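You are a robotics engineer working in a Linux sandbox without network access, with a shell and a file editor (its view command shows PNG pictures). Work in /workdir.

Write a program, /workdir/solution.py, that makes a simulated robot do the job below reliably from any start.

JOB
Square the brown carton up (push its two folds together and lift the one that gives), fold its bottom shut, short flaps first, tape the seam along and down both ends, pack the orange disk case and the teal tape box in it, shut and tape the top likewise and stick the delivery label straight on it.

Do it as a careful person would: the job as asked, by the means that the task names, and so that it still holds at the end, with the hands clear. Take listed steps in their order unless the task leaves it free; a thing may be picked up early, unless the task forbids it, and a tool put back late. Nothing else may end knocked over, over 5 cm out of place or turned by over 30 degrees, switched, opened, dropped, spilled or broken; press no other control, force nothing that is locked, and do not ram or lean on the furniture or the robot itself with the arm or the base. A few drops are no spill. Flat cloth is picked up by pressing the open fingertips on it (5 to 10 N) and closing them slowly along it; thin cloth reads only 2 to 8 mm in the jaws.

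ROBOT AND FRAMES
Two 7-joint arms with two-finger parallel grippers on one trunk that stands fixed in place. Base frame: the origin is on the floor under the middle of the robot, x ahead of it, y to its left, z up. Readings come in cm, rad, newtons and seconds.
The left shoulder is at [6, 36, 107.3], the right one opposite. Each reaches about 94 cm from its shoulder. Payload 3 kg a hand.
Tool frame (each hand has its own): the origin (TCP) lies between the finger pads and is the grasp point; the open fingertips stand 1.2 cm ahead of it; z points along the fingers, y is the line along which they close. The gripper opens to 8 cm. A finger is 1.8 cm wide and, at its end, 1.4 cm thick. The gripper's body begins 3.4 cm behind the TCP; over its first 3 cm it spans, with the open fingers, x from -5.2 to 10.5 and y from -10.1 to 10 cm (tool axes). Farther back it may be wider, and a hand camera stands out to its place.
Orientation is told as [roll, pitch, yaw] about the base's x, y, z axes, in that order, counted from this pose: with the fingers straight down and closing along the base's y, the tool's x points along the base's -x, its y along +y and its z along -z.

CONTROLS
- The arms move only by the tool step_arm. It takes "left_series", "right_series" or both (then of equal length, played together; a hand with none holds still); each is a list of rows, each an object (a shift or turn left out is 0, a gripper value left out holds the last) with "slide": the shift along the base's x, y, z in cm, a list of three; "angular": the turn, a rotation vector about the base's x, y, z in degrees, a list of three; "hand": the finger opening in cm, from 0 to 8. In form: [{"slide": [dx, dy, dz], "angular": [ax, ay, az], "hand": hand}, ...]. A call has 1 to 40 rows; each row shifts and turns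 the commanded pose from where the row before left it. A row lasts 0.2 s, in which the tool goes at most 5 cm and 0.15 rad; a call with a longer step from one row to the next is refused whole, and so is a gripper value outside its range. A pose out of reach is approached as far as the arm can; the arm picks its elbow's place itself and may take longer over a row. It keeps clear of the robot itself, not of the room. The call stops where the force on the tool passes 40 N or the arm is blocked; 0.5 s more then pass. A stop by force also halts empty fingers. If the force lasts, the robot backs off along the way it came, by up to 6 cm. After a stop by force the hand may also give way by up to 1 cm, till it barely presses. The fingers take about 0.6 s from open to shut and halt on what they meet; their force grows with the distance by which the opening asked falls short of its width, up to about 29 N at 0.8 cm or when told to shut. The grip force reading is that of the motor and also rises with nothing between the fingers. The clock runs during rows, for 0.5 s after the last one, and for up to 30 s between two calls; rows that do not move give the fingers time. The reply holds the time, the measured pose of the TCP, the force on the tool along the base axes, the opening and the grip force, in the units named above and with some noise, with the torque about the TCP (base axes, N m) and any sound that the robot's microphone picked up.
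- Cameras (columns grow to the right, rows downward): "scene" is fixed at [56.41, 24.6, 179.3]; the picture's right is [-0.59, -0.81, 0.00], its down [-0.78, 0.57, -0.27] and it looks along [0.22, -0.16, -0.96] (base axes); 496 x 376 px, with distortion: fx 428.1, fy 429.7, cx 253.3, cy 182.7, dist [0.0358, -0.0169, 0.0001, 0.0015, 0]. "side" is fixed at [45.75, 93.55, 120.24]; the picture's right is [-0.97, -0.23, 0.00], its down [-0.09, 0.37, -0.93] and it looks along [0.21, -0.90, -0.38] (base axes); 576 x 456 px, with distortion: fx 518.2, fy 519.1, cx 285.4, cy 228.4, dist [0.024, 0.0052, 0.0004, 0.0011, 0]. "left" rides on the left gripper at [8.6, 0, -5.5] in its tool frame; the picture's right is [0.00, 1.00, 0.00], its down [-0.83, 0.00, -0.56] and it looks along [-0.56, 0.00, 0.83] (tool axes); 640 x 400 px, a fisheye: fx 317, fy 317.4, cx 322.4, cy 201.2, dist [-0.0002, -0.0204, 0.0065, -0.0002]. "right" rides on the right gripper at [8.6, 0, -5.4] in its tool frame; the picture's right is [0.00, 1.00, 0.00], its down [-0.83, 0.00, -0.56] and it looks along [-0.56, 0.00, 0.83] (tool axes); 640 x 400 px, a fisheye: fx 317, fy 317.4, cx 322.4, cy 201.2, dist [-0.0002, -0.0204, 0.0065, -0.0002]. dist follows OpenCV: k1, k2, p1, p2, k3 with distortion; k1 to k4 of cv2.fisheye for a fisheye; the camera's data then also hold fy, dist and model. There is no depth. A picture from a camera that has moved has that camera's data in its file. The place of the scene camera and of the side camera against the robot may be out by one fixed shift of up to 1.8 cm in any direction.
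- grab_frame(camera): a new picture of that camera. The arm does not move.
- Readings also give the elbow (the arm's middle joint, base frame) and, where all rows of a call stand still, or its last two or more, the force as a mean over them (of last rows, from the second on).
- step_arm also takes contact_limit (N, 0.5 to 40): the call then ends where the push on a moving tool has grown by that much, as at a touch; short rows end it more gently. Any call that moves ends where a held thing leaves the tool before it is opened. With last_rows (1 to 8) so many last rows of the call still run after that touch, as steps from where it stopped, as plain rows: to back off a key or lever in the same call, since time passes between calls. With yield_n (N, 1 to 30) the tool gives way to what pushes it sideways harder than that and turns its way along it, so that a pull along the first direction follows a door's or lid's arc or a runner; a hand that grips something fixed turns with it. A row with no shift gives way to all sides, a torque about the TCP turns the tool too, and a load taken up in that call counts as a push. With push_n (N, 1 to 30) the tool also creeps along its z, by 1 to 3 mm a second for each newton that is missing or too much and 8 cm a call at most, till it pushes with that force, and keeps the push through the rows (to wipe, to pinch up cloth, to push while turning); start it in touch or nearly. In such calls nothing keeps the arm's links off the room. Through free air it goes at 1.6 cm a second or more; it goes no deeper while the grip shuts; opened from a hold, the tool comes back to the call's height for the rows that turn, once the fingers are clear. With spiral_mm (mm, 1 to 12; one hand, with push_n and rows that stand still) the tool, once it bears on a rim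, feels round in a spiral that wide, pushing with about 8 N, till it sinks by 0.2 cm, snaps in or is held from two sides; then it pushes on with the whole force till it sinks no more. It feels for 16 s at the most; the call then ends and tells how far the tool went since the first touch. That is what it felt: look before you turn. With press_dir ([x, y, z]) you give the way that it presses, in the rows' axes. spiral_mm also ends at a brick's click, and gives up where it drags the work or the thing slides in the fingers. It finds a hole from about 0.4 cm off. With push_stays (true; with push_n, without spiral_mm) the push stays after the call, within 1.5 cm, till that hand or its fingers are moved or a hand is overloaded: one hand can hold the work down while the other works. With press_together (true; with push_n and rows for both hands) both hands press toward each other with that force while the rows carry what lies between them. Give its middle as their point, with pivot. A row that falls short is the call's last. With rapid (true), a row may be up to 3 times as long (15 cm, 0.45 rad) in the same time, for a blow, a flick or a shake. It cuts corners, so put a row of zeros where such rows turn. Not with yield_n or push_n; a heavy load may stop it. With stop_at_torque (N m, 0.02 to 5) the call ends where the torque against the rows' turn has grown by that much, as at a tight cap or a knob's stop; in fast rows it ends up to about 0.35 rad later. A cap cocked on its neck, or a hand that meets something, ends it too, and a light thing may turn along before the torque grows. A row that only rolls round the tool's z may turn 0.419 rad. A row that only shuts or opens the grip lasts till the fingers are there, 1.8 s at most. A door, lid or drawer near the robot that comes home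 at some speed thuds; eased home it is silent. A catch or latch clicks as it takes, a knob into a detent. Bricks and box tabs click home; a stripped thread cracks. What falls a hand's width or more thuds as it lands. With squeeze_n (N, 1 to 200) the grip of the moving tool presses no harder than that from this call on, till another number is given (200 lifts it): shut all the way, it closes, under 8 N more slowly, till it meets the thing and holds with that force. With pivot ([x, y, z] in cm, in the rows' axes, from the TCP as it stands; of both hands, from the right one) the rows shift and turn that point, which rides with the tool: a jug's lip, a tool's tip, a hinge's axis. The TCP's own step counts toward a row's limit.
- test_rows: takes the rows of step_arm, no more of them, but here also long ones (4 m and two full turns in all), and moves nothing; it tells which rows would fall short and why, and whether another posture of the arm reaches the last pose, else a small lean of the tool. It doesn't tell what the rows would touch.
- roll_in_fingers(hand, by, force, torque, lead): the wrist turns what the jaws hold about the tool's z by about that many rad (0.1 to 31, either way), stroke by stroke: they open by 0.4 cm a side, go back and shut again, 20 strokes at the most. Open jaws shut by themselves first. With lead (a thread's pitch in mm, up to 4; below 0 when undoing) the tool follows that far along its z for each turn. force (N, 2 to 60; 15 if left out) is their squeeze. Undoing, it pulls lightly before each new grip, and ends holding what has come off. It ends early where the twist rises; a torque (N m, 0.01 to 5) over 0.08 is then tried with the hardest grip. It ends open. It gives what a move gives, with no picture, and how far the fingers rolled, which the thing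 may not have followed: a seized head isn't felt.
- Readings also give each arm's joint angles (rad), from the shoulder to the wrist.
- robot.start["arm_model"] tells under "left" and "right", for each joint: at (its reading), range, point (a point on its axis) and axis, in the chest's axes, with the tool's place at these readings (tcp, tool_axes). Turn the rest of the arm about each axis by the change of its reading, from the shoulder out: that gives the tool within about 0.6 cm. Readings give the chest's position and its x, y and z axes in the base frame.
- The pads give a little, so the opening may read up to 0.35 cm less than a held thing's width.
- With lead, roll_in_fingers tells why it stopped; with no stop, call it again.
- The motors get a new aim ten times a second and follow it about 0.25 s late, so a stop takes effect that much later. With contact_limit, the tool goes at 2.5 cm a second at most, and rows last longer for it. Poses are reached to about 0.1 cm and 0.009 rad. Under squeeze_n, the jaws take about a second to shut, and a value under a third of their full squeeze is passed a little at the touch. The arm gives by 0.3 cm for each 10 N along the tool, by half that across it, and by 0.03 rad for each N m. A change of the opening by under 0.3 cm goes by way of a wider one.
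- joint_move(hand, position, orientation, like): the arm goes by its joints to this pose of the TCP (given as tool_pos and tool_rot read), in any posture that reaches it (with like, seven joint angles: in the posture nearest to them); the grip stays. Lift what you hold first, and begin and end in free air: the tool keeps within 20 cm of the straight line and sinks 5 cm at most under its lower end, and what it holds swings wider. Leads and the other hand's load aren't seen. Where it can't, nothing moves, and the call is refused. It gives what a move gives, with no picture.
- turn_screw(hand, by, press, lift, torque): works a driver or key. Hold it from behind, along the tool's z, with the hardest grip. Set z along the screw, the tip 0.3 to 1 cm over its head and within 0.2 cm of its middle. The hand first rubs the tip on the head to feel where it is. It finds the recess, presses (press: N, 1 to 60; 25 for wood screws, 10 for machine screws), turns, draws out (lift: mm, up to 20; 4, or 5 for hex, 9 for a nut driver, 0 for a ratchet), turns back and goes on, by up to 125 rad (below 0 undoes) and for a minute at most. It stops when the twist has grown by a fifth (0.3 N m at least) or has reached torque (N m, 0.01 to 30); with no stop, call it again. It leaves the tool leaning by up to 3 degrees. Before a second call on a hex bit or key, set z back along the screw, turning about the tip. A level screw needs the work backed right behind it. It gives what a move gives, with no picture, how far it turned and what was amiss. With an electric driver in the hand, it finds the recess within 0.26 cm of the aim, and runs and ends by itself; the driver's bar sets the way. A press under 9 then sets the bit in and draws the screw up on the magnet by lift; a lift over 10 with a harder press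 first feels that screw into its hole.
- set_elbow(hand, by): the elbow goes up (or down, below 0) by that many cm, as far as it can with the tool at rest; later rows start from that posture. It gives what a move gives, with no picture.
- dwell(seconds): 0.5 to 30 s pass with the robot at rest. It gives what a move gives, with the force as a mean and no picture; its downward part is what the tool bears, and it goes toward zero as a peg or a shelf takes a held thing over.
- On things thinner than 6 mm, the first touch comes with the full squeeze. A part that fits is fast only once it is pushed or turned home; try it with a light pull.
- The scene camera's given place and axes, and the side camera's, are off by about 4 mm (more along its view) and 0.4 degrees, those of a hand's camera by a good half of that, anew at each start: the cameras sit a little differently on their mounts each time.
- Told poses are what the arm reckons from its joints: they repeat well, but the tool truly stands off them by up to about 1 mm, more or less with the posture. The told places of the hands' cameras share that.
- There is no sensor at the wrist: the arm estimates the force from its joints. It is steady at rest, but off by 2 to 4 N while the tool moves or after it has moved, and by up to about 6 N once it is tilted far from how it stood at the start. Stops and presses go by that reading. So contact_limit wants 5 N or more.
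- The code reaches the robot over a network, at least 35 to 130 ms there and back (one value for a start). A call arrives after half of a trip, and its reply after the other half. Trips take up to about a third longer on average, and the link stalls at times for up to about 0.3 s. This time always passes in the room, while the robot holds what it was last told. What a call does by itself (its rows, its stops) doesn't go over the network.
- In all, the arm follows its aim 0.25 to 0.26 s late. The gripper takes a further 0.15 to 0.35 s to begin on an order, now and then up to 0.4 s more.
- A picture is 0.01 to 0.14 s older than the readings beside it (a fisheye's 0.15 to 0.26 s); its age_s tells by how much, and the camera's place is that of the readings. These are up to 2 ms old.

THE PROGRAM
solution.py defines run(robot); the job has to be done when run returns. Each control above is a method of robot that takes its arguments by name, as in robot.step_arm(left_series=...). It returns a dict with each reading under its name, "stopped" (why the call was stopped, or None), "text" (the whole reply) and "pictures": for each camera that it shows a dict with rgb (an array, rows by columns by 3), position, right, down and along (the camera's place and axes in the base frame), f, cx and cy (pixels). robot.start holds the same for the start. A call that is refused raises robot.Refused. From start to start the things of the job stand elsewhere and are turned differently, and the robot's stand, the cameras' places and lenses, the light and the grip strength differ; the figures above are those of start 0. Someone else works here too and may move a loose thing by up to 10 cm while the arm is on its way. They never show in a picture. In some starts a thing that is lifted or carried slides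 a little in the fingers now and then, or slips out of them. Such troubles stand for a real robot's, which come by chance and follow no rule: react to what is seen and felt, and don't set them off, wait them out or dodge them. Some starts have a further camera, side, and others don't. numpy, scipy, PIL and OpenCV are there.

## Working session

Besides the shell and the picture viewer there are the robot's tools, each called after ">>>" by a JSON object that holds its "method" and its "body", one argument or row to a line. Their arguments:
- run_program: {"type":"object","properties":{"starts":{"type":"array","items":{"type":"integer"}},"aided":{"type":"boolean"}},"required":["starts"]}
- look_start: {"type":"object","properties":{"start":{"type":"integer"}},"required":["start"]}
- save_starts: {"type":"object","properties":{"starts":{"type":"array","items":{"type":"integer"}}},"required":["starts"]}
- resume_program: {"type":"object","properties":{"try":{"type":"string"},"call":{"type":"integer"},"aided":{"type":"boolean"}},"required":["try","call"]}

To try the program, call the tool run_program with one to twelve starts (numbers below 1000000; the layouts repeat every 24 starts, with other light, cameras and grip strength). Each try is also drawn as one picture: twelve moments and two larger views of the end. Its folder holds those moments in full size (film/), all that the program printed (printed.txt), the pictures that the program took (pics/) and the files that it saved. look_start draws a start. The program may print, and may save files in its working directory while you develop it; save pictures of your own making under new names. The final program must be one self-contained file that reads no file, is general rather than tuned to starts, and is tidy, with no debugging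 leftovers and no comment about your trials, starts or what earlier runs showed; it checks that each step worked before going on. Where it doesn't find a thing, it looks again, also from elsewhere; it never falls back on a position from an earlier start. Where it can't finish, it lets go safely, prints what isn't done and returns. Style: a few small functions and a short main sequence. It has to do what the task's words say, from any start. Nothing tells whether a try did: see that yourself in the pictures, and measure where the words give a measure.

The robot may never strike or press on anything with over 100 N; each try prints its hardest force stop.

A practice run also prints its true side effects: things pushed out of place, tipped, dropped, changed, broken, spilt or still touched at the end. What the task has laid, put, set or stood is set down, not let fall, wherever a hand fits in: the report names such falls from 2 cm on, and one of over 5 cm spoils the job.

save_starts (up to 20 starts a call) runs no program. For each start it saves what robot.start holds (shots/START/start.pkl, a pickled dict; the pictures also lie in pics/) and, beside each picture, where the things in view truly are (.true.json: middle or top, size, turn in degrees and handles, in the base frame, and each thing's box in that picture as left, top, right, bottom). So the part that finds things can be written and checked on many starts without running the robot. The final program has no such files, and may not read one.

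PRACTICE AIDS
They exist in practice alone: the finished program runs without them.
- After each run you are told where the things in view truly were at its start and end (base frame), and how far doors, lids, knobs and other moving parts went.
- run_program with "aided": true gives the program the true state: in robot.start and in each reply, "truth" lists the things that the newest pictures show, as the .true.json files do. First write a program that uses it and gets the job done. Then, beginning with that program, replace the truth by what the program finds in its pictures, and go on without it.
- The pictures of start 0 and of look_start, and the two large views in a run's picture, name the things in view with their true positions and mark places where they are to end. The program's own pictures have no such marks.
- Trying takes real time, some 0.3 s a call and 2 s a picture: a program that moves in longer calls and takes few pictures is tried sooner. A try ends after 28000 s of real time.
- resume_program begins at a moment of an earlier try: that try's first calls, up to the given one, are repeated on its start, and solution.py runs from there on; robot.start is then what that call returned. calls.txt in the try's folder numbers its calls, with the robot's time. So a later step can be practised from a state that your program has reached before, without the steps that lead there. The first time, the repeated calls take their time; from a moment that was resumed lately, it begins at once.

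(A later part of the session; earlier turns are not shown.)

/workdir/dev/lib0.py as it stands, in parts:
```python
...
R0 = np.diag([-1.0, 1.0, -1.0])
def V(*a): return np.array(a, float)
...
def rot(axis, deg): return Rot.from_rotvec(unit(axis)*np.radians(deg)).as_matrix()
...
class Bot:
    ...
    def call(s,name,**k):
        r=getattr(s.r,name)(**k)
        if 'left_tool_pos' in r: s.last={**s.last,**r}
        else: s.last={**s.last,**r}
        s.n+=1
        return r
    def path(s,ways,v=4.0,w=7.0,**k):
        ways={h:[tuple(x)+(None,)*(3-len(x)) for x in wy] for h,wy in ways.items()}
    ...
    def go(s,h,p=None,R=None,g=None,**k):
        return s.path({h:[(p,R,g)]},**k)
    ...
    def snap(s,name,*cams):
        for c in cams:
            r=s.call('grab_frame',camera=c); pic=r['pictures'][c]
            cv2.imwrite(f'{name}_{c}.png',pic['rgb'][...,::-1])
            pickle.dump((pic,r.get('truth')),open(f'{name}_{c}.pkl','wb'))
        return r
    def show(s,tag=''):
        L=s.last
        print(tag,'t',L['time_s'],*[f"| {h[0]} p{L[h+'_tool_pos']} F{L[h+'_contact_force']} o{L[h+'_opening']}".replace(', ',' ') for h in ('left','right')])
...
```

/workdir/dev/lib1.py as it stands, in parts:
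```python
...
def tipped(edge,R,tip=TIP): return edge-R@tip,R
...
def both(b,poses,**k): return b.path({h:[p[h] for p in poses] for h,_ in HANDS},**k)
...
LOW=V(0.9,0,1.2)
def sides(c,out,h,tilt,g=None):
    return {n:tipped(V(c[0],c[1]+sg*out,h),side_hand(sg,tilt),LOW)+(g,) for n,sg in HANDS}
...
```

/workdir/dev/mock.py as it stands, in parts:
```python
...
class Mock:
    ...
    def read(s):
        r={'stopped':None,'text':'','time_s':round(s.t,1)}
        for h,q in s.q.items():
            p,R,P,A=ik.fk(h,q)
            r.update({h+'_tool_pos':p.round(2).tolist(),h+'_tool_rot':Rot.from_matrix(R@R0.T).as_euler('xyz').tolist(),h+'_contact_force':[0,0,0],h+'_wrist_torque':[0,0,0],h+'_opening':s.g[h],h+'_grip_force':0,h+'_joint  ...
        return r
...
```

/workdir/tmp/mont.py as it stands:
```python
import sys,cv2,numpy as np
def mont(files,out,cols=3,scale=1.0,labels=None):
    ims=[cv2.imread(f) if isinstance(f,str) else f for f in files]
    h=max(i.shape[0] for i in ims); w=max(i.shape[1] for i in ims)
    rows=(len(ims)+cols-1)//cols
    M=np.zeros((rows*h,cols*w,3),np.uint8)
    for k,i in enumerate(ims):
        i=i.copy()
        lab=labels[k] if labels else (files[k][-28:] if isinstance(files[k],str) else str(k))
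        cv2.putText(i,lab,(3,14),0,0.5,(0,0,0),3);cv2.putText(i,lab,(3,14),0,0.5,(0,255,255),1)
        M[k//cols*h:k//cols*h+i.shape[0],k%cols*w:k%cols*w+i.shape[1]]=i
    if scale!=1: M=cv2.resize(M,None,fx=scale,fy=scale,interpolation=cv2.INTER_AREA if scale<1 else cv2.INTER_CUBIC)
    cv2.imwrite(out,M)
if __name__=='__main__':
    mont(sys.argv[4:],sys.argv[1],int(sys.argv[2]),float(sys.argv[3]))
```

View /workdir/runs/015_start14/film.png

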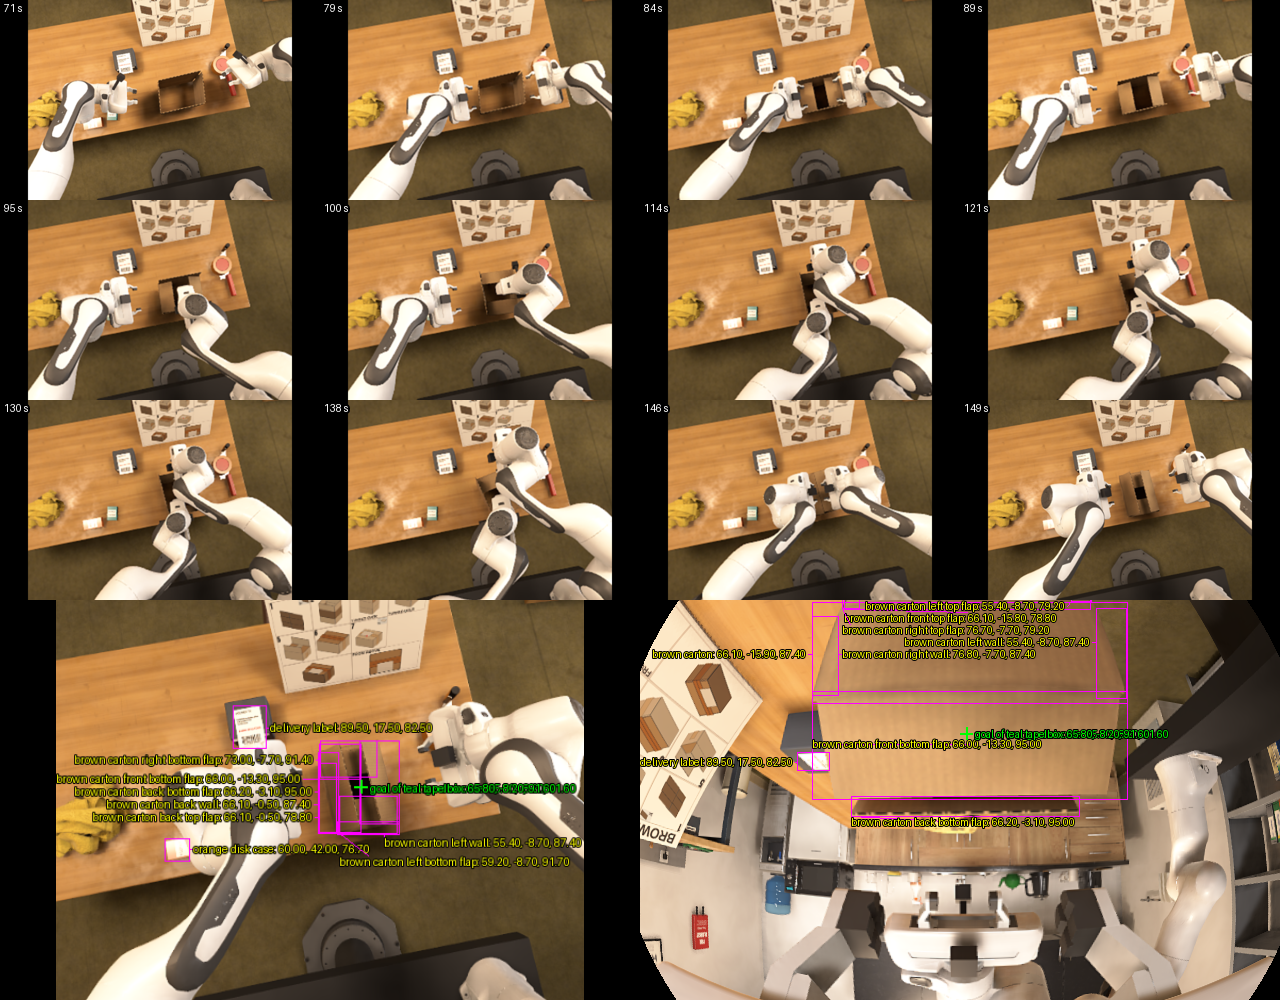

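```bash
cd /workdir && ls tmp runs runs/010_start1 runs/011* | head -150; cat dev/e6.py
```

```text
runs:
003_start1
004_start1
005_start14
006_start14
007_start14
008_start14
009_start14
010_start1
010_start14
011_start1
012_start14
013_start14
014_start14
015_start14

runs/010_start1:
calls.txt
film
film.png
g0_side.pkl
g0_side.png
g1_left.pkl
g1_left.png
g1_side.pkl
g1_side.png
g2_left.pkl
g2_left.png
g2_right.pkl
g2_right.png
g2_side.pkl
g2_side.png
g3_left.pkl
g3_left.png
g3_side.pkl
g3_side.png
g41_left.pkl
g41_left.png
g42_left.pkl
g42_left.png
g44_left.pkl
g44_left.png
g46_left.pkl
g46_left.png
g5_side.pkl
g5_side.png
pics
printed.txt
solution.py

runs/011_start1:
calls.txt
film
film.png
pics
printed.txt
solution.py
t0_left.pkl
t0_left.png
t1_left.pkl
t1_left.png
t2_left.pkl
t2_left.png
t3_left.pkl
t3_left.png

tmp:
a.png
b.png
mont.py
t1.py
t2.py
t3.py
t4.py
TIP=V(-0.9,0,1.2)
def tipped(edge,R,tip=TIP): return edge-R@tip,R
def side_hand(sg,tilt,roll=0):
    """hand on side sg (+1 left), pointing down and inward by tilt, camera outward"""
    return rot(Y,roll)@rot(X,-sg*tilt)@frame(-Z,x=sg*Y)
HANDS=(('left',1),('right',-1))
def park(b,t,dest):
    c=V(*t['centre']); yaw=(t['yaw']-90+170)%180-170
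    R=rot(Z,yaw)@R0; z=75+t['size'][2]-0.5
    p=V(c[0],c[1],z); Rp=rot(Z,-90)@R0
    b.path({'left':[(p+Z*10,R,8),(p,R)]})
    b.go('left',g=0,squeeze_n=20); b.show('grip')
    q=V(*dest,z+0.1)
    b.path({'left':[(p+Z*7,R),(q+Z*7,Rp),(q,Rp)]})
    b.go('left',g=8); b.go('left',q+Z*14)
def flat(T):
    mid,C,th,fl=fit_truth(T); return V(mid[0],mid[1],75),np.degrees(np.arctan2(C[1,0],C[0,0]))
def drag(b,c,yaw,goal):
    R=rot(Z,yaw+90)@R0
    b.path({'right':[(c+Z*10,R,8),(c+Z*2.6,R)]})
    b.go('right',c+Z*1.6,v=0.3,contact_limit=6); b.show('touch')
    z=b.pose('right')[0][2]*Z
    g=V(goal[0],goal[1],0)
    b.path({'right':[(V(c[0],c[1],0)*0.5+g*0.5+z,R),(g+z,R0)]},v=1.2,w=3,push_n=6); b.show('dragged')
    b.go('right',b.pose('right')[0]+Z*12)
def square(b,c):
    A=c+Y*18; B=c-Y*18
    def left(th,gap,dz=0):
        t=np.radians(th)
        return tipped(B+Y*(15+21*np.cos(t)+gap)+Z*(0.42+21*np.sin(t)+dz),side_hand(1,np.interp(th,[0,10,40,90],[11,15,25,35])))
    def right(th,gap,dz=0):
        cot=1/np.tan(np.radians(max(th,1))); off=min(0,6.5*cot-2.2,10.7*cot-0.7)
        return tipped(B+Y*(off-gap)+Z*(np.interp(th,[0,2,6,16,50],[0.9,0.6,0.45,0.45,0.75])+dz),side_hand(-1,np.interp(th,[16,50],[11,20])))
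    b.path({'left':[left(0,2,12)+(5,),left(0,2,1)],'right':[right(0,2,12)+(5,),right(0,2,0.6)]})
    b.path({'left':[left(0,1.5),left(0,-0.6)],'right':[right(0,1.5),right(0,-0.6)]},v=0.4); b.show('pressed')
    seq=[(1,-0.6),(2,-0.6),(4,-0.6),(7,-0.6),(11,-0.5),(16,-0.4)]
    b.path({'left':[left(*s) for s in seq],'right':[right(*s) for s in seq]},v=0.6); b.show('16')
    state(b,'q16')
    seq=[(t,-0.15) for t in range(20,96,5)]+[(99,-0.15)]
    b.path({'left':[left(*s) for s in seq],'right':[right(*s) for s in seq]},v=2); b.show('99')
    state(b,'q99')
    b.path({'left':[left(99,1.5,0.5),left(99,12,0)],'right':[right(99,1.5,0.5),right(99,6,18)]},v=2)
    return state(b,'qfree')
def hug(c,off,roll,gap,g=None):
    return {h:tipped(c+rot(Y,roll+80)@off+Y*sg*(7.85+gap),rot(Y,roll)@rot(X,-sg*70)@frame(-Z,x=-sg*Y),V(0.9,0,1.2))+(g,) for h,sg in HANDS}
def both(b,poses,**k): return b.path({h:[p[h] for p in poses] for h,_ in HANDS},**k)
def tip_over(b,c,dest,ext,off=V(0,0,0)):
    """ext: (x half towards far, z half below) of the box about c before the turn"""
    both(b,[hug(c+Z*10,off,-80,9,6),hug(c,off,-80,5),hug(c,off,-80,1.5)])
    both(b,[hug(c,off,-80,-0.4)],v=0.5); b.show('hug')
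    state(b,'hug')
    way=[]
    for a in range(0,91,6):
        t=np.radians(a); p=c+(dest-c)*a/90; p[2]=75+ext[1]*np.cos(t)+ext[0]*np.sin(t)+1.0
        way.append(hug(p,off,a-80,-0.4))
    both(b,way); b.show('turned')
    p[2]-=0.95
    both(b,[hug(p,off,10,-0.4)],v=0.4); b.show('down')
    state(b,'down')
    both(b,[hug(p,off,10,0.6)],v=0.5); both(b,[hug(p,off,10,6),hug(p+Z*12,off,10,10)])
    return state(b,'stood')
def run_box(b,T):
    xb,yb=66,-8
    b.go('right',V(55,-30,105))
    park(b,T['orange disk case'],(60,40)); park(b,T['teal tape box'],(72,42))
    c,yaw=flat(T); print('flat',c,yaw)
    drag(b,c,yaw,(xb,yb+10.5))
    state(b,'dragged'); c,yaw=flat(b.T); print('flat',c,yaw)
    mid,C,th,fl=square(b,c)
    tip_over(b,V(mid[0],mid[1],85.85),V(xb,yb,0),(12.4,10.85),V(0,0,2.5))
def gunR(gx,gz): return np.column_stack([gx,np.cross(gz,gx),gz])
def gstate(b,name,*cams):
    for cam in cams:
        T=truth(b.snap(name,cam))
    print(name,{n:{k:v for k,v in t.items() if k in('centre','yaw','tilt','size','now')} for n,t in T.items() if 'tape' in n and 'teal' not in n},'Tq',b.last['right_wrist_torque'])
    b.show(name)
def run_gun(b,T):
    G0=rot(Z,2); roller=V(89.8,-33.4,77.9); tcp=V(-19,3.5,0.2); Tg=np.diag([-1.,1,-1])
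    p=roller+G0@tcp; R=G0@Tg
    b.path({'right':[(p+Z*15,R,6),(p,R)],'left':[(V(60,35,105),None),(None,None)]})
    b.go('right',g=0); b.show('grip')
    b.go('right',p+Z*8,v=1.5)
    gstate(b,'g0','side')
    def gp(x,z,lean,y=-6):
        gx=-Z*np.cos(np.radians(lean))+X*np.sin(np.radians(lean)); G=gunR(gx,-Y)
        return V(x,y,z+1.25)+G@tcp,G@Tg
    b.path({'right':[(p+Z*30,R),gp(80,84,20)]},v=3,w=5)
    b.go('left',*camlook(V(72,16,88),V(73,-6,80),Z))
    gstate(b,'g1','left','side')
    b.go('right',*gp(80,78,20))
    b.go('right',*gp(80,74.5,20),v=0.4,contact_limit=6); b.show('touch')
    z=(b.pose('right')[0]-gp(80,0,20)[0])[2]; print('z',z)
    b.go('right',*gp(80,z-0.25,20),v=0.3); b.show('press')
    for x in (78,75,71,67):
        b.go('right',*gp(x,z-0.25,20),v=1); b.show(str(x))
    gstate(b,'g2','left','right','side')
    for lean in (0,-20,-35):
        b.go('right',*gp(67,z-0.1,lean),v=1); b.show(str(lean))
    gstate(b,'g3','left','side')
    for dx,dz in ((1,1),(2,2),(4,3),(6,5)):
        b.go('right',*gp(67-dx,z+dz,-35-dz*6),v=1); gstate(b,f'g4{dx}','left')
    gstate(b,'g5','side')
def run(robot):
    b=Bot(robot); T=truth(robot.start)
    if T['orange disk case']['centre'][1]>25: run_gun(b,T)
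    else: run_box(b,T)
```

```bash
cd /workdir && python3 tmp/mont.py tmp/a.png 2 1.0 runs/010_start1/g1_left.png runs/010_start1/g2_left.png runs/010_start1/g3_left.png runs/010_start1/g2_right.png runs/011_start1/t2_left.png runs/011_start1/t3_left.png
```

```text
(no output)
```

View /workdir/tmp/a.png

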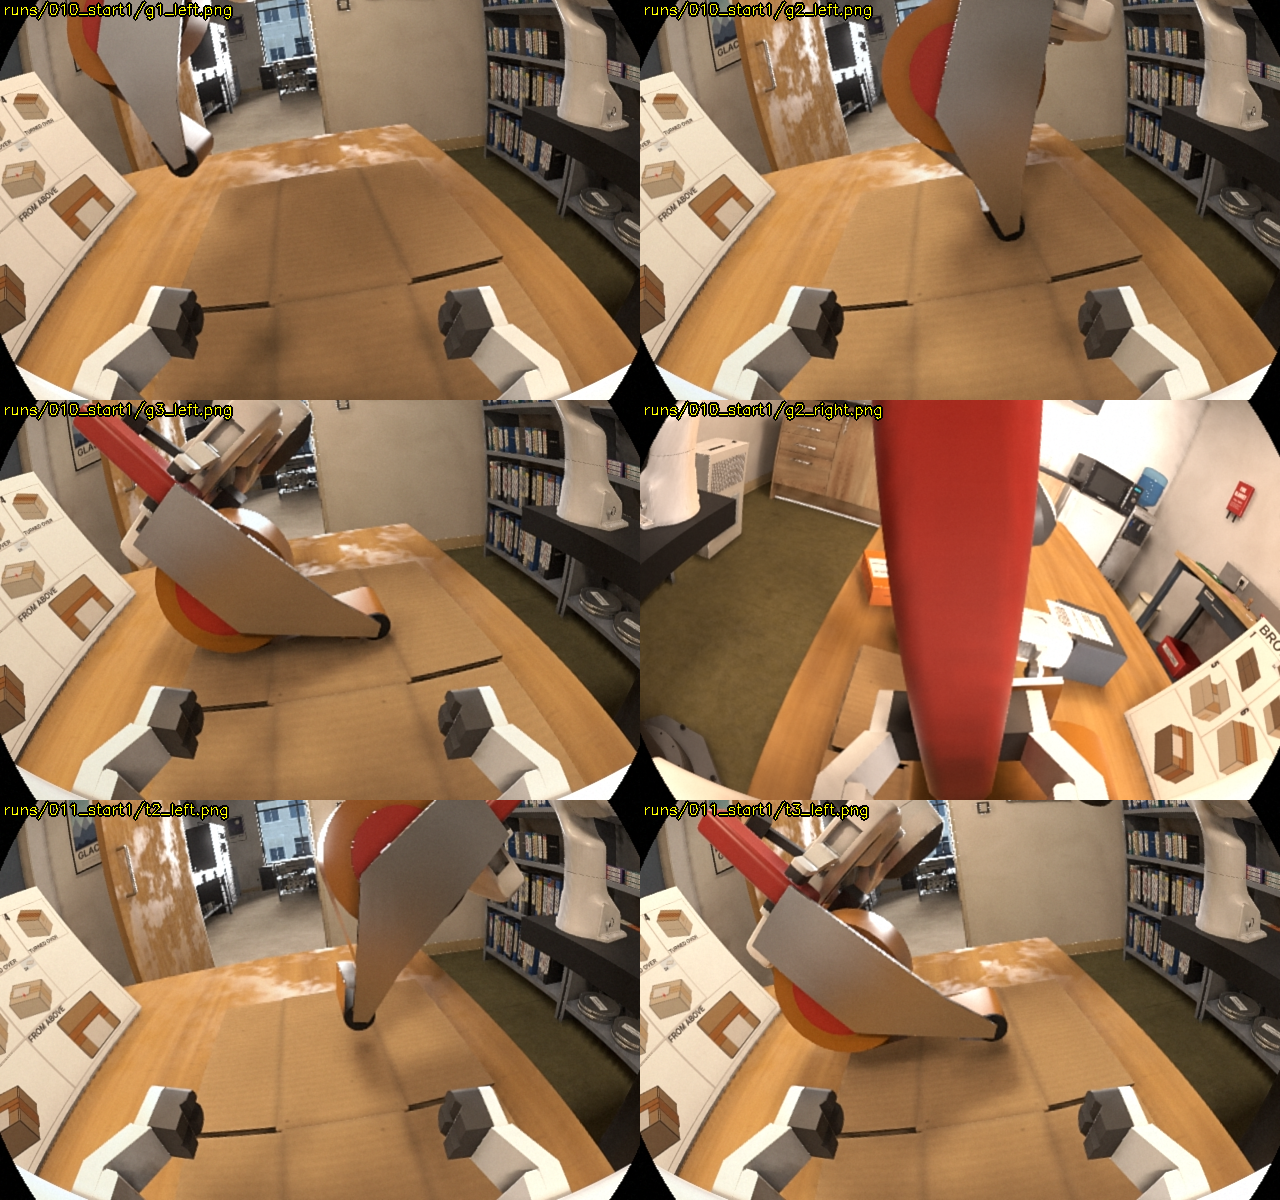

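```bash
cd /workdir && cat > dev/e10.py <<'EOF'
def gunR(gx,gz): return np.column_stack([gx,np.cross(gz,gx),gz])
GT=V(-19,3.5,0.2); TG=np.diag([-1.,1,-1])
def gp(p,lean):
    gx=-Z*np.cos(np.radians(lean))+X*np.sin(np.radians(lean)); G=gunR(gx,-Y)
    return p+G@GT,G@TG
def pick_gun(b,roller,yaw):
    G0=rot(Z,yaw); p=roller+G0@GT; R=G0@TG
    b.path({'right':[(b.cmd['right'][0]-Y*10+Z*4,None,6),(p+Z*18,R),(p,R)]})
    b.go('right',g=0,squeeze_n=200); b.show('grip')
    b.go('right',p+Z*8,v=1.5)
    b.go('right',p+Z*30,v=3)
def hold(b,c,top,dx=-8):
    R=rot(Y,-15)@R0
    at=lambda h:tipped(V(c[0]+dx,c[1],top+h),R,LOW)
    b.path({'left':[(b.cmd['left'][0]+Z*4,None,4),at(10),at(5.5)]})
    b.go('left',*at(-0.1),v=0.6); b.show('held')
def run(robot):
    b=Bot(robot)
    c,C,th,fl=state(b,'s0'); top=92.4
    hold(b,c,top); state(b,'s1')
    pick_gun(b,V(89.8,-43.4,77.9),2)
    P=lambda x,z:V(c[0]+x,c[1],top+z)
    far=10.85+1.25
    b.path({'right':[gp(P(far+3,8)-Y*10,0),gp(P(far+2,-2),0),gp(P(far+1,-5),0)]},v=3,w=5)
    b.snap('w0','left','side')
    b.go('right',*gp(P(far-0.5,-5),0),v=0.3); b.show('wall')
    b.go('right',*gp(P(far-0.5,0),0),v=0.6); b.show('wall up'); state(b,'w1')
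    b.path({'right':[gp(P(10.85+0.85*np.cos(a),1.0*np.sin(a)),0) for a in np.radians([20,40,60,80,90])]},v=0.4); b.show('corner')
    b.go('right',*gp(P(5,1.0),0),v=0.8); b.show('top'); state(b,'w2'); b.snap('w2','left','scene')
    b.go('right',*gp(P(5,5),0),v=0.8); b.show('lifted'); state(b,'w3'); b.snap('w3','left','scene')
    print([ (n,{k:v for k,v in t.items() if k!='box'}) for n,t in b.T.items() if 'tape' in n and 'teal' not in n])
EOF
cat dev/lib0.py dev/lib1.py dev/e10.py > solution.py
cat > tmp/t4.py <<'EOF'
import sys; sys.path.insert(0,'/workdir/dev')
exec(open('/workdir/solution.py').read()); from mock import Mock
m=Mock(); Bot.show=lambda *a:None; Bot.snap=lambda *a:None; Bot.T={}
state=lambda *a,**k:(V(66.1,-8.2,0),np.eye(3),90,{})
b=Bot(m); both(b,[sides(V(66,-8),14,104,40)]); m.start=m.read()
run(m)
EOF
python3 tmp/t4.py
```

```text
   1 rows 15 gap 24.3 | l margin 1.01 j4 err 0.0 low 100.2 | r margin 0.75 j4 err 0.0 low 102.0
   2 rows 17 gap 2.4 | l margin 1.17 j7 err 0.0 low 97.9
   3 rows 10 gap 2.4 | l margin 1.13 j7 err 0.0 low 92.3
   4 rows 22 gap 6.4 | r margin 0.96 j2 err 0.0 low 76.9
   5 rows 1 gap 13.1 | r margin 0.96 j2 err 0.0 low 76.9
   6 rows 6 gap 13.2 | r margin 0.99 j2 err 0.0 low 78.2
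   7 rows 8 gap 14.2 | r margin 1.16 j2 err 0.0 low 87.6
   8 rows 33 gap 9.9 | r margin 0.62 j4 err 0.0 low 101.2
   9 rows 5 gap 9.7 | r margin 0.78 j2 err 0.0 low 101.2
   10 rows 9 gap 9.8 | r margin 0.84 j2 err 0.0 low 101.8
   11 rows 5 gap 11.2 | r margin 0.9 j2 err 0.0 low 106.5
   12 rows 8 gap 5.6 | r margin 0.94 j7 err 0.0 low 107.2
   13 rows 5 gap 5.8 | r margin 0.98 j7 err 0.0 low 108.0
[]<string>:27: UserWarning: Gimbal lock detected. Setting third angle to zero since it is not possible to uniquely determine all angles.
```

```bash
cd /workdir && sed -i "s|    hold(b,c,top); state(b,'s1')|    b.go('right',b.cmd['right'][0]-Y*8); hold(b,c,top); state(b,'s1')|" dev/e10.py && cat dev/lib0.py dev/lib1.py dev/e10.py > solution.py && python3 tmp/t4.py 2>&1 | head -4
```

```text
<string>:27: UserWarning: Gimbal lock detected. Setting third angle to zero since it is not possible to uniquely determine all angles.
   1 rows 15 gap 24.3 | l margin 1.01 j4 err 0.0 low 100.2 | r margin 0.75 j4 err 0.0 low 102.0
   2 rows 2 gap 29.2 | r margin 1.14 j4 err 0.0 low 102.0
   3 rows 17 gap 10.3 | l margin 1.17 j7 err 0.0 low 97.9
```

>>> {"method": "resume_program", "body": {
  "try": "runs/015_start14",
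  "call": 91,
  "aided": true
}}

```text
start 14: the program ran to its end; ended at 187 s after 24 calls; force stops 0; side effects: delivery back bottom is still touched; delivery front bottom is still touched; delivery gun is still touched; picture: runs/016_start14/film.png
truly, at the start (base frame, cm): brown carton middle [70.3, -3.3, 75.2], turned -100.0 degrees; orange disk case middle [57.4, 18.0, 76.7], turned -9.0 degrees; brown carton inside top [66.2, -2.5, 82.8], turned -100.0 degrees; teal tape box middle [70.2, 26.7, 76.2], turned 119.0 degrees; delivery label middle [89.5, 17.5, 82.5], turned -90.0 degrees; brown carton back bottom flap middle [59.2, -16.5, 76.1], turned to 0.0 degrees (shut 90.0, open 0.0); brown carton right bottom flap middle [59.0, -19.5, 75.4], turned to -0.0 degrees (shut 90.0, open 0.0); brown carton back wall middle [67.7, -18.0, 76.1], turned to 178.0 degrees (shut 90.0, open 0.0); brown carton right wall middle [67.1, -21.0, 75.4], turned to 2.0 degrees (shut 90.0, open 0.0); brown carton front bottom flap middle [61.8, -1.8, 75.2], turned to 0.0 degrees (shut 90.0, open 0.0); brown carton left bottom flap middle [62.7, 1.1, 75.8], turned to 0.0 degrees (shut 90.0, open 0.0); label feeder middle [92.1, 17.5, 78.7], turned -90.0 degrees; brown carton left wall middle [70.9, -0.3, 75.8], turned to 2.0 degrees (shut 90.0, open 0.0); brown carton back top flap middle [76.2, -19.6, 76.1], turned to 0.0 degrees (shut 90.0, open 0.0); brown carton right top flap middle [75.2, -22.5, 75.4], turned to -0.0 degrees (shut 90.0, open 0.0); brown carton left top flap middle [79.0, -1.8, 75.8], turned to 0.0 degrees (shut 90.0, open 0.0)
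truly, at the end (base frame, cm): brown carton middle [66.2, -17.8, 87.4], turned 3.0 degrees; orange disk case middle [60.0, 42.0, 76.7], turned 0.0 degrees; brown carton inside top [65.8, -10.2, 91.6], turned 3.0 degrees; teal tape box middle [63.7, 30.5, 76.2], turned 79.0 degrees; delivery label middle [89.5, 17.5, 82.5], turned -90.0 degrees; brown carton left bottom flap middle [59.2, -10.6, 91.7], turned to 92.0 degrees (shut 90.0, open 0.0); brown carton left wall middle [55.4, -10.6, 87.4], turned to 87.9 degrees (shut 90.0, open 0.0); brown carton back bottom flap middle [66.2, -6.2, 92.9], turned to 79.7 degrees (shut 90.0, open 0.0); red tape gun middle [76.4, -8.4, 110.7], turned -135.0 degrees; brown carton front bottom flap middle [66.0, -14.0, 92.5], turned to 85.0 degrees (shut 90.0, open 0.0); brown carton back wall middle [66.0, -2.5, 87.4], turned to 92.1 degrees (shut 90.0, open 0.0); brown carton right bottom flap middle [73.0, -9.7, 91.4], turned to 95.5 degrees (shut 90.0, open 0.0); brown carton left top flap middle [55.4, -10.6, 79.1], turned to -0.0 degrees (shut 90.0, open 0.0); brown carton back top flap middle [66.0, -2.4, 78.8], turned to -0.3 degrees (shut 90.0, open 0.0); brown carton front top flap middle [66.2, -17.5, 78.8], turned to 5.5 degrees (shut 90.0, open 0.0); brown carton right top flap middle [76.7, -9.7, 79.1], turned to 0.5 degrees (shut 90.0, open 0.0)
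truly, parts that move: brown carton back bottom flap turns from 90 (shut) to 0 (open) degrees: 0 at the start, -1.5 to 86.2 on the way, 79.7 at the end; brown carton right bottom flap turns from 90 (shut) to 0 (open) degrees: -0 at the start, -0 to 161.6 on the way, 95.5 at the end; brown carton back wall turns from 90 (shut) to 0 (open) degrees: 178 at the start, 87.6 to 178 on the way, 92.1 at the end; brown carton right wall turns from 90 (shut) to 0 (open) degrees: 2 at the start, 2 to 92.4 on the way, 87.9 at the end; brown carton front bottom flap turns from 90 (shut) to 0 (open) degrees: 0 at the start, -1.5 to 87.5 on the way, 85 at the end; brown carton left bottom flap turns from 90 (shut) to 0 (open) degrees: 0 at the start, 0 to 158.1 on the way, 92 at the end; brown carton left wall turns from 90 (shut) to 0 (open) degrees: 2 at the start, 2 to 92.4 on the way, 87.9 at the end; brown carton back top flap turns from 90 (shut) to 0 (open) degrees: 0 at the start, -0.5 to 1.2 on the way, -0.3 at the end
s0 mid 66.10 -8.20 87.40 | u 1.00 0.05 -0.00 | w -0.00 0.00 -1.00 | th 87.4 fb=44 ft=1 rb=96 Kb=43 lb=92
held t 157.0 | l p[58.64 -8.28 94.53] F[-1.3 1.8 15.7] o4.03 | r p[66.21 -30.27 105.78] F[0.5 -0.6 0.4] o5.98
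s1 mid 66.23 -9.90 87.36 | u 1.00 0.07 -0.00 | w -0.00 0.00 -1.00 | th 87.4 fb=84 ft=8 rb=96 Kb=78 lb=92
grip t 163.9 | l p[58.65 -8.27 94.47] F[-1.3 1.8 14.0] o3.99 | r p[70.67 -40.62 78.08] F[-3.8 1.1 4.6] o2.2
wall t 178.1 | l p[58.65 -8.28 94.45] F[-0.5 1.4 12.6] o3.99 | r p[81.43 -8.57 106.17] F[2.6 -1.7 -4.5] o2.2
wall up t 180.5 | l p[58.65 -8.28 94.44] F[-1.5 1.3 13.6] o3.99 | r p[81.37 -8.55 111.25] F[1.4 0.1 -1.4] o2.2
w1 mid 66.23 -9.90 87.37 | u 1.00 0.07 0.00 | w 0.00 0.00 -1.00 | th 87.4 fb=85 ft=8 rb=96 Kb=79 lb=92
corner t 182.5 | l p[58.58 -8.28 94.44] F[-2.7 1.5 13.9] o4.03 | r p[80.7 -8.64 112.15] F[3.6 2.0 -4.4] o2.2
top t 184.8 | l p[58.54 -8.32 94.45] F[-4.3 1.1 13.2] o4.03 | r p[74.94 -8.66 112.31] F[6.1 0.1 -2.1] o2.73
w2 mid 66.15 -9.99 87.42 | u 1.00 0.07 0.01 | w 0.01 0.00 -1.00 | th 87.5 fb=85 ft=8 rb=96 Kb=79 lb=92
lifted t 186.9 | l p[58.56 -8.3 94.4] F[-3.5 0.4 12.8] o4.03 | r p[74.72 -8.52 116.23] F[0.5 -2.0 -3.2] o2.2
w3 mid 66.10 -10.14 87.39 | u 1.00 0.05 0.00 | w 0.00 0.00 -1.00 | th 87.9 fb=85 ft=6 rb=96 Kb=80 lb=92
[('red tape gun', {'name': 'red tape gun', 'centre': [76.4, -8.4, 110.7], 'size': [30.7, 12.5, 5.8], 'yaw': -135.0, 'tilt': 90, 'foot_top_z': [95.3, 126.1], 'handles': [[74.7, -8.4, 120.1]]})]
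```

```bash
cd /workdir && R=runs/016_start14; python3 tmp/mont.py tmp/a.png 2 1.0 $R/s1_side.png $R/w0_left.png $R/w2_left.png $R/w3_left.png $R/w2_side.png $R/w3_side.png
```

```text
(no output)
```

View /workdir/tmp/a.png

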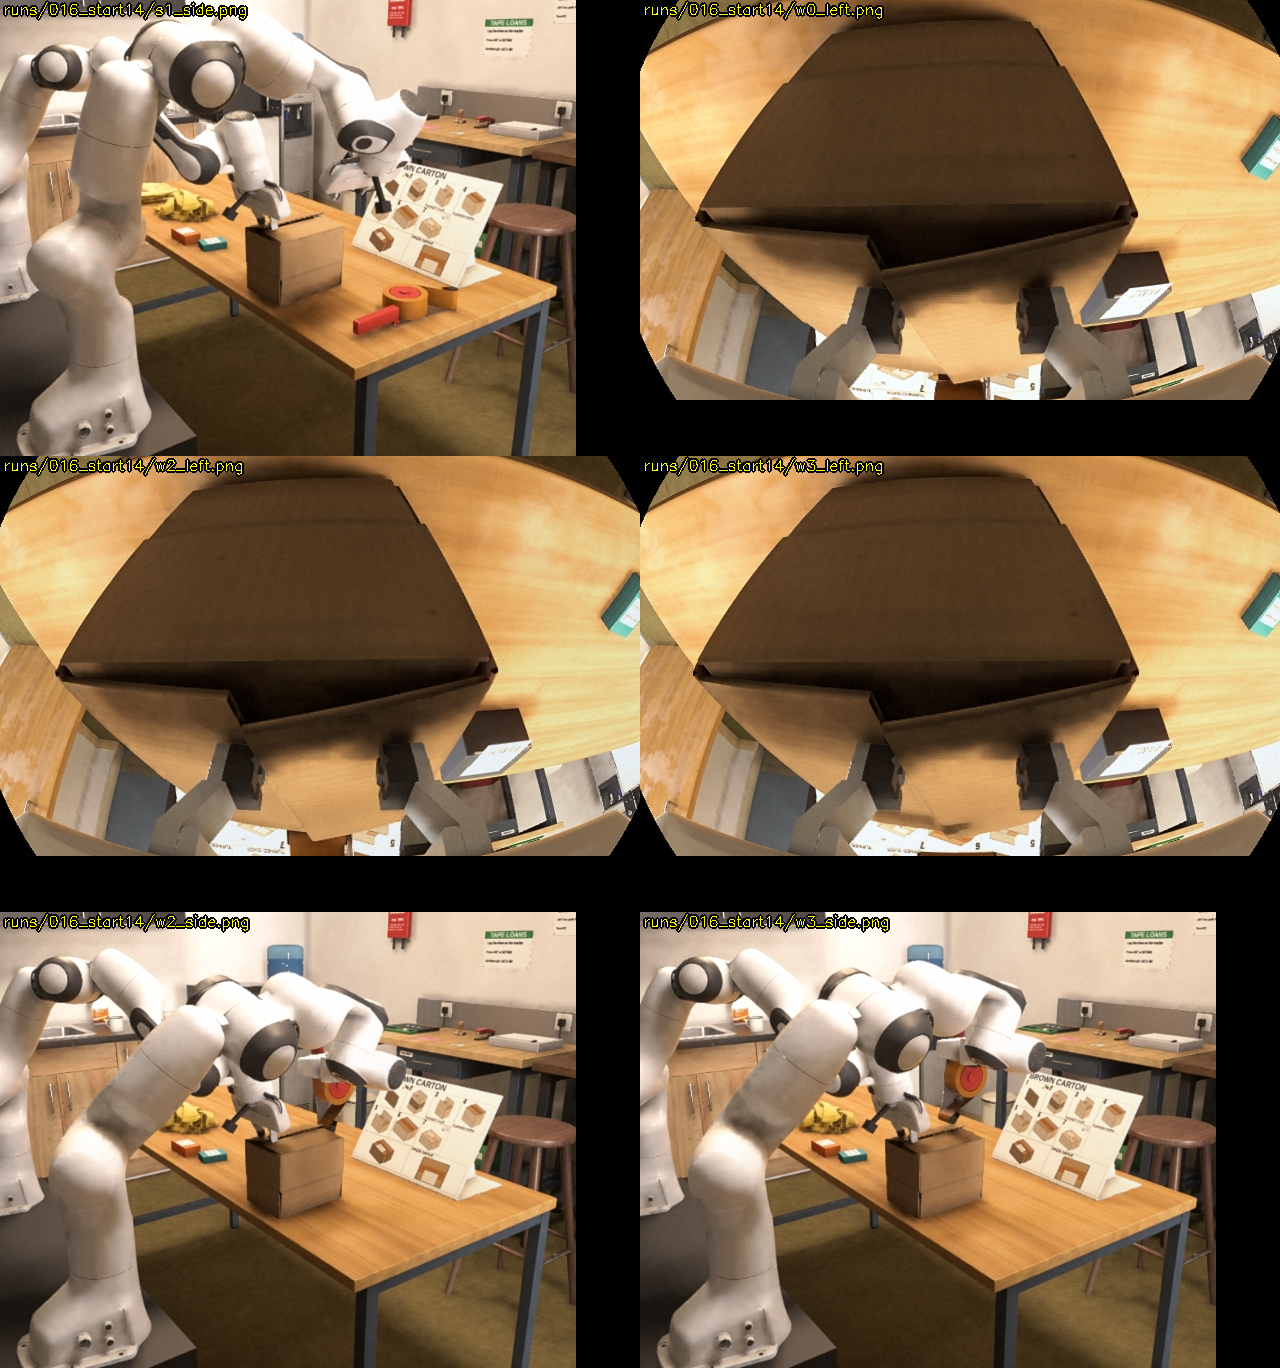

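```bash
cd /workdir && python3 - <<'EOF'
import re
s=open('dev/lib0.py').read()
s=s.replace("""        if 'left_tool_pos' in r: s.last={**s.last,**r}
        else: s.last={**s.last,**r}
""","""        s.last={**s.last,**r}
        for l in r.get('text','').split('\\n'):
            if l and not l.startswith(('left_','right_','time_s','chest','truth','It is shown')) and name!='grab_frame': print('   >',l[:200])
""")
open('dev/lib0.py','w').write(s)
EOF
cat > dev/e11.py <<'EOF'
def gunR(gx,gz): return np.column_stack([gx,np.cross(gz,gx),gz])
GT=V(-19,3.5,0.2); TG=np.diag([-1.,1,-1])
def gp(p,lean):
    gx=-Z*np.cos(np.radians(lean))+X*np.sin(np.radians(lean)); G=gunR(gx,-Y)
    return p+G@GT,G@TG
def pick_gun(b,roller,yaw):
    G0=rot(Z,yaw); p=roller+G0@GT; R=G0@TG
    b.path({'right':[(b.cmd['right'][0]-Y*10+Z*4,None,6),(p+Z*18,R),(p,R)]})
    b.go('right',g=0,squeeze_n=200); b.show('grip')
    b.go('right',p+Z*8,v=1.5)
    b.go('right',p+Z*30,v=3)
def hold(b,c,zh,dx=-8.3,r=5.8):
    R=rot(Y,-15)@R0
    at=lambda h,g=None:tipped(V(c[0]+dx,c[1],zh+h),R,LOW)+(g,)
    b.path({'left':[(b.cmd['left'][0]+Z*4,None,8),at(10),at(5.5)]})
    for a in (45,55,67,80):
        t=np.radians(a)
        b.path({'left':[at(r*np.cos(t)+0.2,2*(7.675-r*np.sin(t))+0.3*np.cos(t))]},v=0.3)
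    b.go('left',*at(-0.3),v=0.3); b.show('held')
def run(robot):
    b=Bot(robot)
    c,C,th,fl=state(b,'s0'); top=92.4
    b.go('right',b.cmd['right'][0]-Y*8); hold(b,c,92.2); c,C,th,fl=state(b,'s1'); b.snap('s1','left')
    pick_gun(b,V(89.8,-43.4,77.9),2)
    P=lambda x,z:V(c[0]+x,c[1]+0.35+x*0.045,top+z)
    far=10.85+1.25
    b.path({'right':[gp(P(far+3,8)-Y*10,0),gp(P(far+2,-2),0),gp(P(far+1,-5),0)]},v=3,w=5)
    def look(n):
        b.show(n); state(b,n); b.snap(n,'scene')
    b.go('right',*gp(P(far-1.0,-5),0),v=0.3); b.show('wall'); print(b.last['text'])
    b.go('right',*gp(P(far-1.0,-0.8),0),v=0.6); b.show('wall up')
    b.path({'right':[gp(P(10.85+1.0*np.cos(a),1.1*np.sin(a)),0) for a in np.radians([0,20,40,60,80,90])]},v=0.4); b.show('corner')
    b.go('right',*gp(P(5,1.0),0),v=0.8); b.show('top')
    b.go('right',*gp(P(5,6),0),v=0.8); look('A')
    for n,lean,d in (('B',0,0.9),('C',25,0.9),('D',-25,0.9)):
        b.path({'right':[gp(P(10,6),lean),gp(P(10,2),lean)]})
        b.go('right',*gp(P(10,1.25-d),lean),v=0.3); b.show('press'); b.call('dwell',seconds=1)
        b.go('right',*gp(P(5 if lean<10 else 6,1.25-d),lean),v=0.5); b.show('rolled')
        b.go('right',*gp(P(6,6),lean),v=0.8); look(n)
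EOF
cat dev/lib0.py dev/lib1.py dev/e11.py > solution.py; python3 tmp/t4.py 2>&1 | grep -v '^  '
```

```text
<string>:27: UserWarning: Gimbal lock detected. Setting third angle to zero since it is not possible to uniquely determine all angles.

!! 25 rows 9 gap 0.4 | r margin 1.19 j4 err 0.0 low 104.3
!! 26 rows 8 gap 0.4 | r margin 1.19 j4 err 0.0 low 105.0
!! 27 rows 9 gap 2.7 | r margin 0.13 j7 err 1.5 low 102.9
!! 28 rows 6 gap 7.6 | r margin 0.13 j7 err 1.4 low 101.1
!! 29 rows 11 gap 6.9 | r margin 0.14 j7 err 0.8 low 101.2
```

```bash
cd /workdir && sed -i "s/(('B',0,0.9),('C',25,0.9),('D',-25,0.9))/(('B',0,0.9),('C',20,0.9))/" dev/e11.py && cat dev/lib0.py dev/lib1.py dev/e11.py > solution.py; python3 tmp/t4.py 2>&1 | tail -12
```

```text
   15 rows 7 gap 9.6 | r margin 0.86 j2 err 0.0 low 101.8
   16 rows 8 gap 11.3 | r margin 0.88 j2 err 0.0 low 105.7
   17 rows 8 gap 5.8 | r margin 0.93 j7 err 0.0 low 107.2
   18 rows 7 gap 6.1 | r margin 0.96 j7 err 0.0 low 107.9
   19 rows 3 gap 9.5 | r margin 0.86 j7 err 0.0 low 108.2
   20 rows 6 gap 10.5 | r margin 0.93 j7 err 0.0 low 106.5
   21 rows 11 gap 5.7 | r margin 0.96 j7 err 0.0 low 106.5
   22 rows 8 gap 6.0 | r margin 0.94 j7 err 0.0 low 107.3
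   23 rows 4 gap 4.7 | r margin 1.07 j7 err 0.0 low 107.0
   24 rows 6 gap 4.2 | r margin 1.19 j2 err 0.0 low 105.3
!! 25 rows 9 gap 1.1 | r margin 1.21 j2 err 0.0 low 105.3
!! 26 rows 8 gap 1.2 | r margin 1.21 j5 err 0.0 low 106.0
```

```bash
cd /workdir && sed -i "s/5 if lean<10 else 6,/5 if lean<10 else 7,/; s/P(6,6),lean/P(7.5,6),lean/" dev/e11.py && cat dev/lib0.py dev/lib1.py dev/e11.py > solution.py; python3 tmp/t4.py 2>&1 | tail -2
```

```text
!! 25 rows 7 gap 1.7 | r margin 1.21 j2 err 0.0 low 105.3
!! 26 rows 8 gap 1.9 | r margin 1.21 j5 err 0.0 low 106.0
```

>>> {"method": "resume_program", "body": {
  "try": "runs/015_start14",
  "call": 91,
  "aided": true
}}

```text
start 14: the program ran to its end; ended at 213 s after 36 calls; force stops 0; side effects: delivery back bottom is still touched; delivery front bottom is still touched; delivery gun is still touched; picture: runs/017_start14/film.png
truly, at the start (base frame, cm): brown carton middle [70.3, -3.3, 75.2], turned -100.0 degrees; orange disk case middle [57.4, 18.0, 76.7], turned -9.0 degrees; brown carton inside top [66.2, -2.5, 82.8], turned -100.0 degrees; teal tape box middle [70.2, 26.7, 76.2], turned 119.0 degrees; delivery label middle [89.5, 17.5, 82.5], turned -90.0 degrees; brown carton back bottom flap middle [59.2, -16.5, 76.1], turned to 0.0 degrees (shut 90.0, open 0.0); brown carton right bottom flap middle [59.0, -19.5, 75.4], turned to -0.0 degrees (shut 90.0, open 0.0); brown carton back wall middle [67.7, -18.0, 76.1], turned to 178.0 degrees (shut 90.0, open 0.0); brown carton right wall middle [67.1, -21.0, 75.4], turned to 2.0 degrees (shut 90.0, open 0.0); brown carton front bottom flap middle [61.8, -1.8, 75.2], turned to 0.0 degrees (shut 90.0, open 0.0);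 brown carton left bottom flap middle [62.7, 1.1, 75.8], turned to 0.0 degrees (shut 90.0, open 0.0); label feeder middle [92.1, 17.5, 78.7], turned -90.0 degrees; brown carton left wall middle [70.9, -0.3, 75.8], turned to 2.0 degrees (shut 90.0, open 0.0); brown carton back top flap middle [76.2, -19.6, 76.1], turned to 0.0 degrees (shut 90.0, open 0.0); brown carton right top flap middle [75.2, -22.5, 75.4], turned to -0.0 degrees (shut 90.0, open 0.0); brown carton left top flap middle [79.0, -1.8, 75.8], turned to 0.0 degrees (shut 90.0, open 0.0)
truly, at the end (base frame, cm): brown carton middle [66.0, -15.8, 87.4], turned 2.0 degrees; orange disk case middle [60.0, 42.0, 76.7], turned 0.0 degrees; brown carton inside top [65.7, -8.1, 91.6], turned 2.0 degrees; teal tape box middle [63.7, 30.5, 76.2], turned 79.0 degrees; delivery label middle [89.5, 17.5, 82.5], turned -90.0 degrees; brown carton left bottom flap middle [59.2, -8.5, 91.7], turned to 92.0 degrees (shut 90.0, open 0.0); brown carton left wall middle [55.4, -8.5, 87.4], turned to 87.4 degrees (shut 90.0, open 0.0); red tape gun middle [73.6, -7.8, 113.4], turned 0.0 degrees; brown carton front bottom flap middle [65.9, -11.9, 92.2], turned to 90.4 degrees (shut 90.0, open 0.0); brown carton back bottom flap middle [66.2, -4.2, 92.2], turned to 90.5 degrees (shut 90.0, open 0.0); brown carton back wall middle [66.1, -0.4, 87.4], turned to 92.6 degrees (shut 90.0, open 0.0); brown carton right bottom flap middle [72.9, -7.7, 91.4], turned to 95.6 degrees (shut 90.0, open 0.0); brown carton left top flap middle [55.4, -8.5, 79.1], turned to -0.0 degrees (shut 90.0, open 0.0); brown carton front top flap middle [66.0, -15.7, 78.8], turned to 0.7 degrees (shut 90.0, open 0.0); brown carton back top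 flap middle [66.1, -0.5, 78.8], turned to 0.9 degrees (shut 90.0, open 0.0); brown carton right wall middle [76.7, -7.7, 87.4], turned to 87.4 degrees (shut 90.0, open 0.0)
truly, parts that move: brown carton back bottom flap turns from 90 (shut) to 0 (open) degrees: 0 at the start, 0 to 90.5 on the way, 90.5 at the end; brown carton right bottom flap turns from 90 (shut) to 0 (open) degrees: -0 at the start, -0 to 95.7 on the way, 95.6 at the end; brown carton back wall turns from 90 (shut) to 0 (open) degrees: 178 at the start, 92.6 to 178 on the way, 92.6 at the end; brown carton right wall turns from 90 (shut) to 0 (open) degrees: 2 at the start, 2 to 87.4 on the way, 87.4 at the end; brown carton front bottom flap turns from 90 (shut) to 0 (open) degrees: 0 at the start, 0 to 90.4 on the way, 90.4 at the end; brown carton left bottom flap turns from 90 (shut) to 0 (open) degrees: 0 at the start, 0 to 92 on the way, 92 at the end; brown carton left wall turns from 90 (shut) to 0 (open) degrees: 2 at the start, 2 to 87.4 on the way, 87.4 at the end; brown carton back top flap turns from 90 (shut) to 0 (open) degrees: 0 at the start, 0 to 1.2 on the way, 0.9 at the end
[2.3 1.2 -0.8] o2.2
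   > right joints allow a turn about the tool's z of: [0.873, -5.411]
   > heard: rip, rip
   > stops so far: 1, the hardest at 44 N
top t 191.1 | l p[58.35 -8.26 93.78] F[0.6 -1.6 11.8] o3.95 | r p[74.58 -7.89 112.49] F[0.3 0.4 3.6] o2.2
   > right joints allow a turn about the tool's z of: [0.873, -5.585]
   > stops so far: 1, the hardest at 44 N
A t 193.2 | l p[58.34 -8.26 93.78] F[0.1 -1.5 11.6] o3.95 | r p[74.65 -7.93 117.18] F[-2.1 0.0 -5.8] o2.2
A mid 66.05 -8.10 87.40 | u 1.00 0.04 0.00 | w 0.00 0.00 -1.00 | th 87.4 fb=90 ft=1 rb=96 Kb=90 Kt=1 lb=92
   > right joints allow a turn about the tool's z of: [0.873, -5.411]
   > stops so far: 1, the hardest at 44 N
   > right joints allow a turn about the tool's z of: [0.873, -5.411]
   > heard: snap, rip
   > stops so far: 1, the hardest at 44 N
press t 196.6 | l p[58.35 -8.25 93.78] F[0.6 -1.2 11.7] o3.95 | r p[79.63 -7.73 112.46] F[0.7 -1.3 15.1] o2.2
   > stops so far: 1, the hardest at 44 N
   > right joints allow a turn about the tool's z of: [0.873, -5.411]
   > heard: rip
   > stops so far: 1, the hardest at 44 N
rolled t 201.1 | l p[58.34 -8.24 93.77] F[0.4 -1.7 11.7] o3.95 | r p[74.7 -7.78 112.47] F[3.2 0.6 16.6] o2.2
   > right joints allow a turn about the tool's z of: [0.873, -5.585]
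   > stops so far: 1, the hardest at 44 N
B t 203.4 | l p[58.34 -8.26 93.78] F[-1.4 -1.6 12.6] o3.95 | r p[77.11 -7.89 117.23] F[-1.8 -1.0 -4.5] o2.2
B mid 66.05 -8.10 87.40 | u 1.00 0.04 0.00 | w 0.00 0.00 -1.00 | th 87.4 fb=90 ft=1 rb=96 Kb=90 Kt=1 lb=92
   > right joints allow a turn about the tool's z of: [1.222, -5.061]
   > stops so far: 1, the hardest at 44 N
   > right joints allow a turn about the tool's z of: [1.396, -5.061]
   > heard: rip
   > stops so far: 1, the hardest at 44 N
press t 207.0 | l p[58.35 -8.2 93.77] F[0.2 0.8 11.3] o3.95 | r p[72.92 -7.61 112.4] F[-3.8 -2.8 14.4] o2.2
   > stops so far: 1, the hardest at 44 N
   > right joints allow a turn about the tool's z of: [1.396, -4.363]
   > stops so far: 1, the hardest at 44 N
rolled t 210.7 | l p[58.34 -8.23 93.77] F[0.2 0.2 11.3] o3.95 | r p[70.0 -7.76 112.13] F[1.2 -0.9 9.9] o2.24
   > right joints allow a turn about the tool's z of: [1.222, -5.236]
   > heard: rip
   > stops so far: 1, the hardest at 44 N
C t 213.0 | l p[58.34 -8.24 93.77] F[-0.6 0.7 12.0] o3.95 | r p[70.35 -7.88 117.31] F[-0.9 -1.6 -3.0] o2.2
C mid 66.05 -8.09 87.40 | u 1.00 0.04 0.00 | w 0.00 -0.00 -1.00 | th 87.4 fb=90 ft=1 rb=96 Kb=90 Kt=1 lb=92
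```

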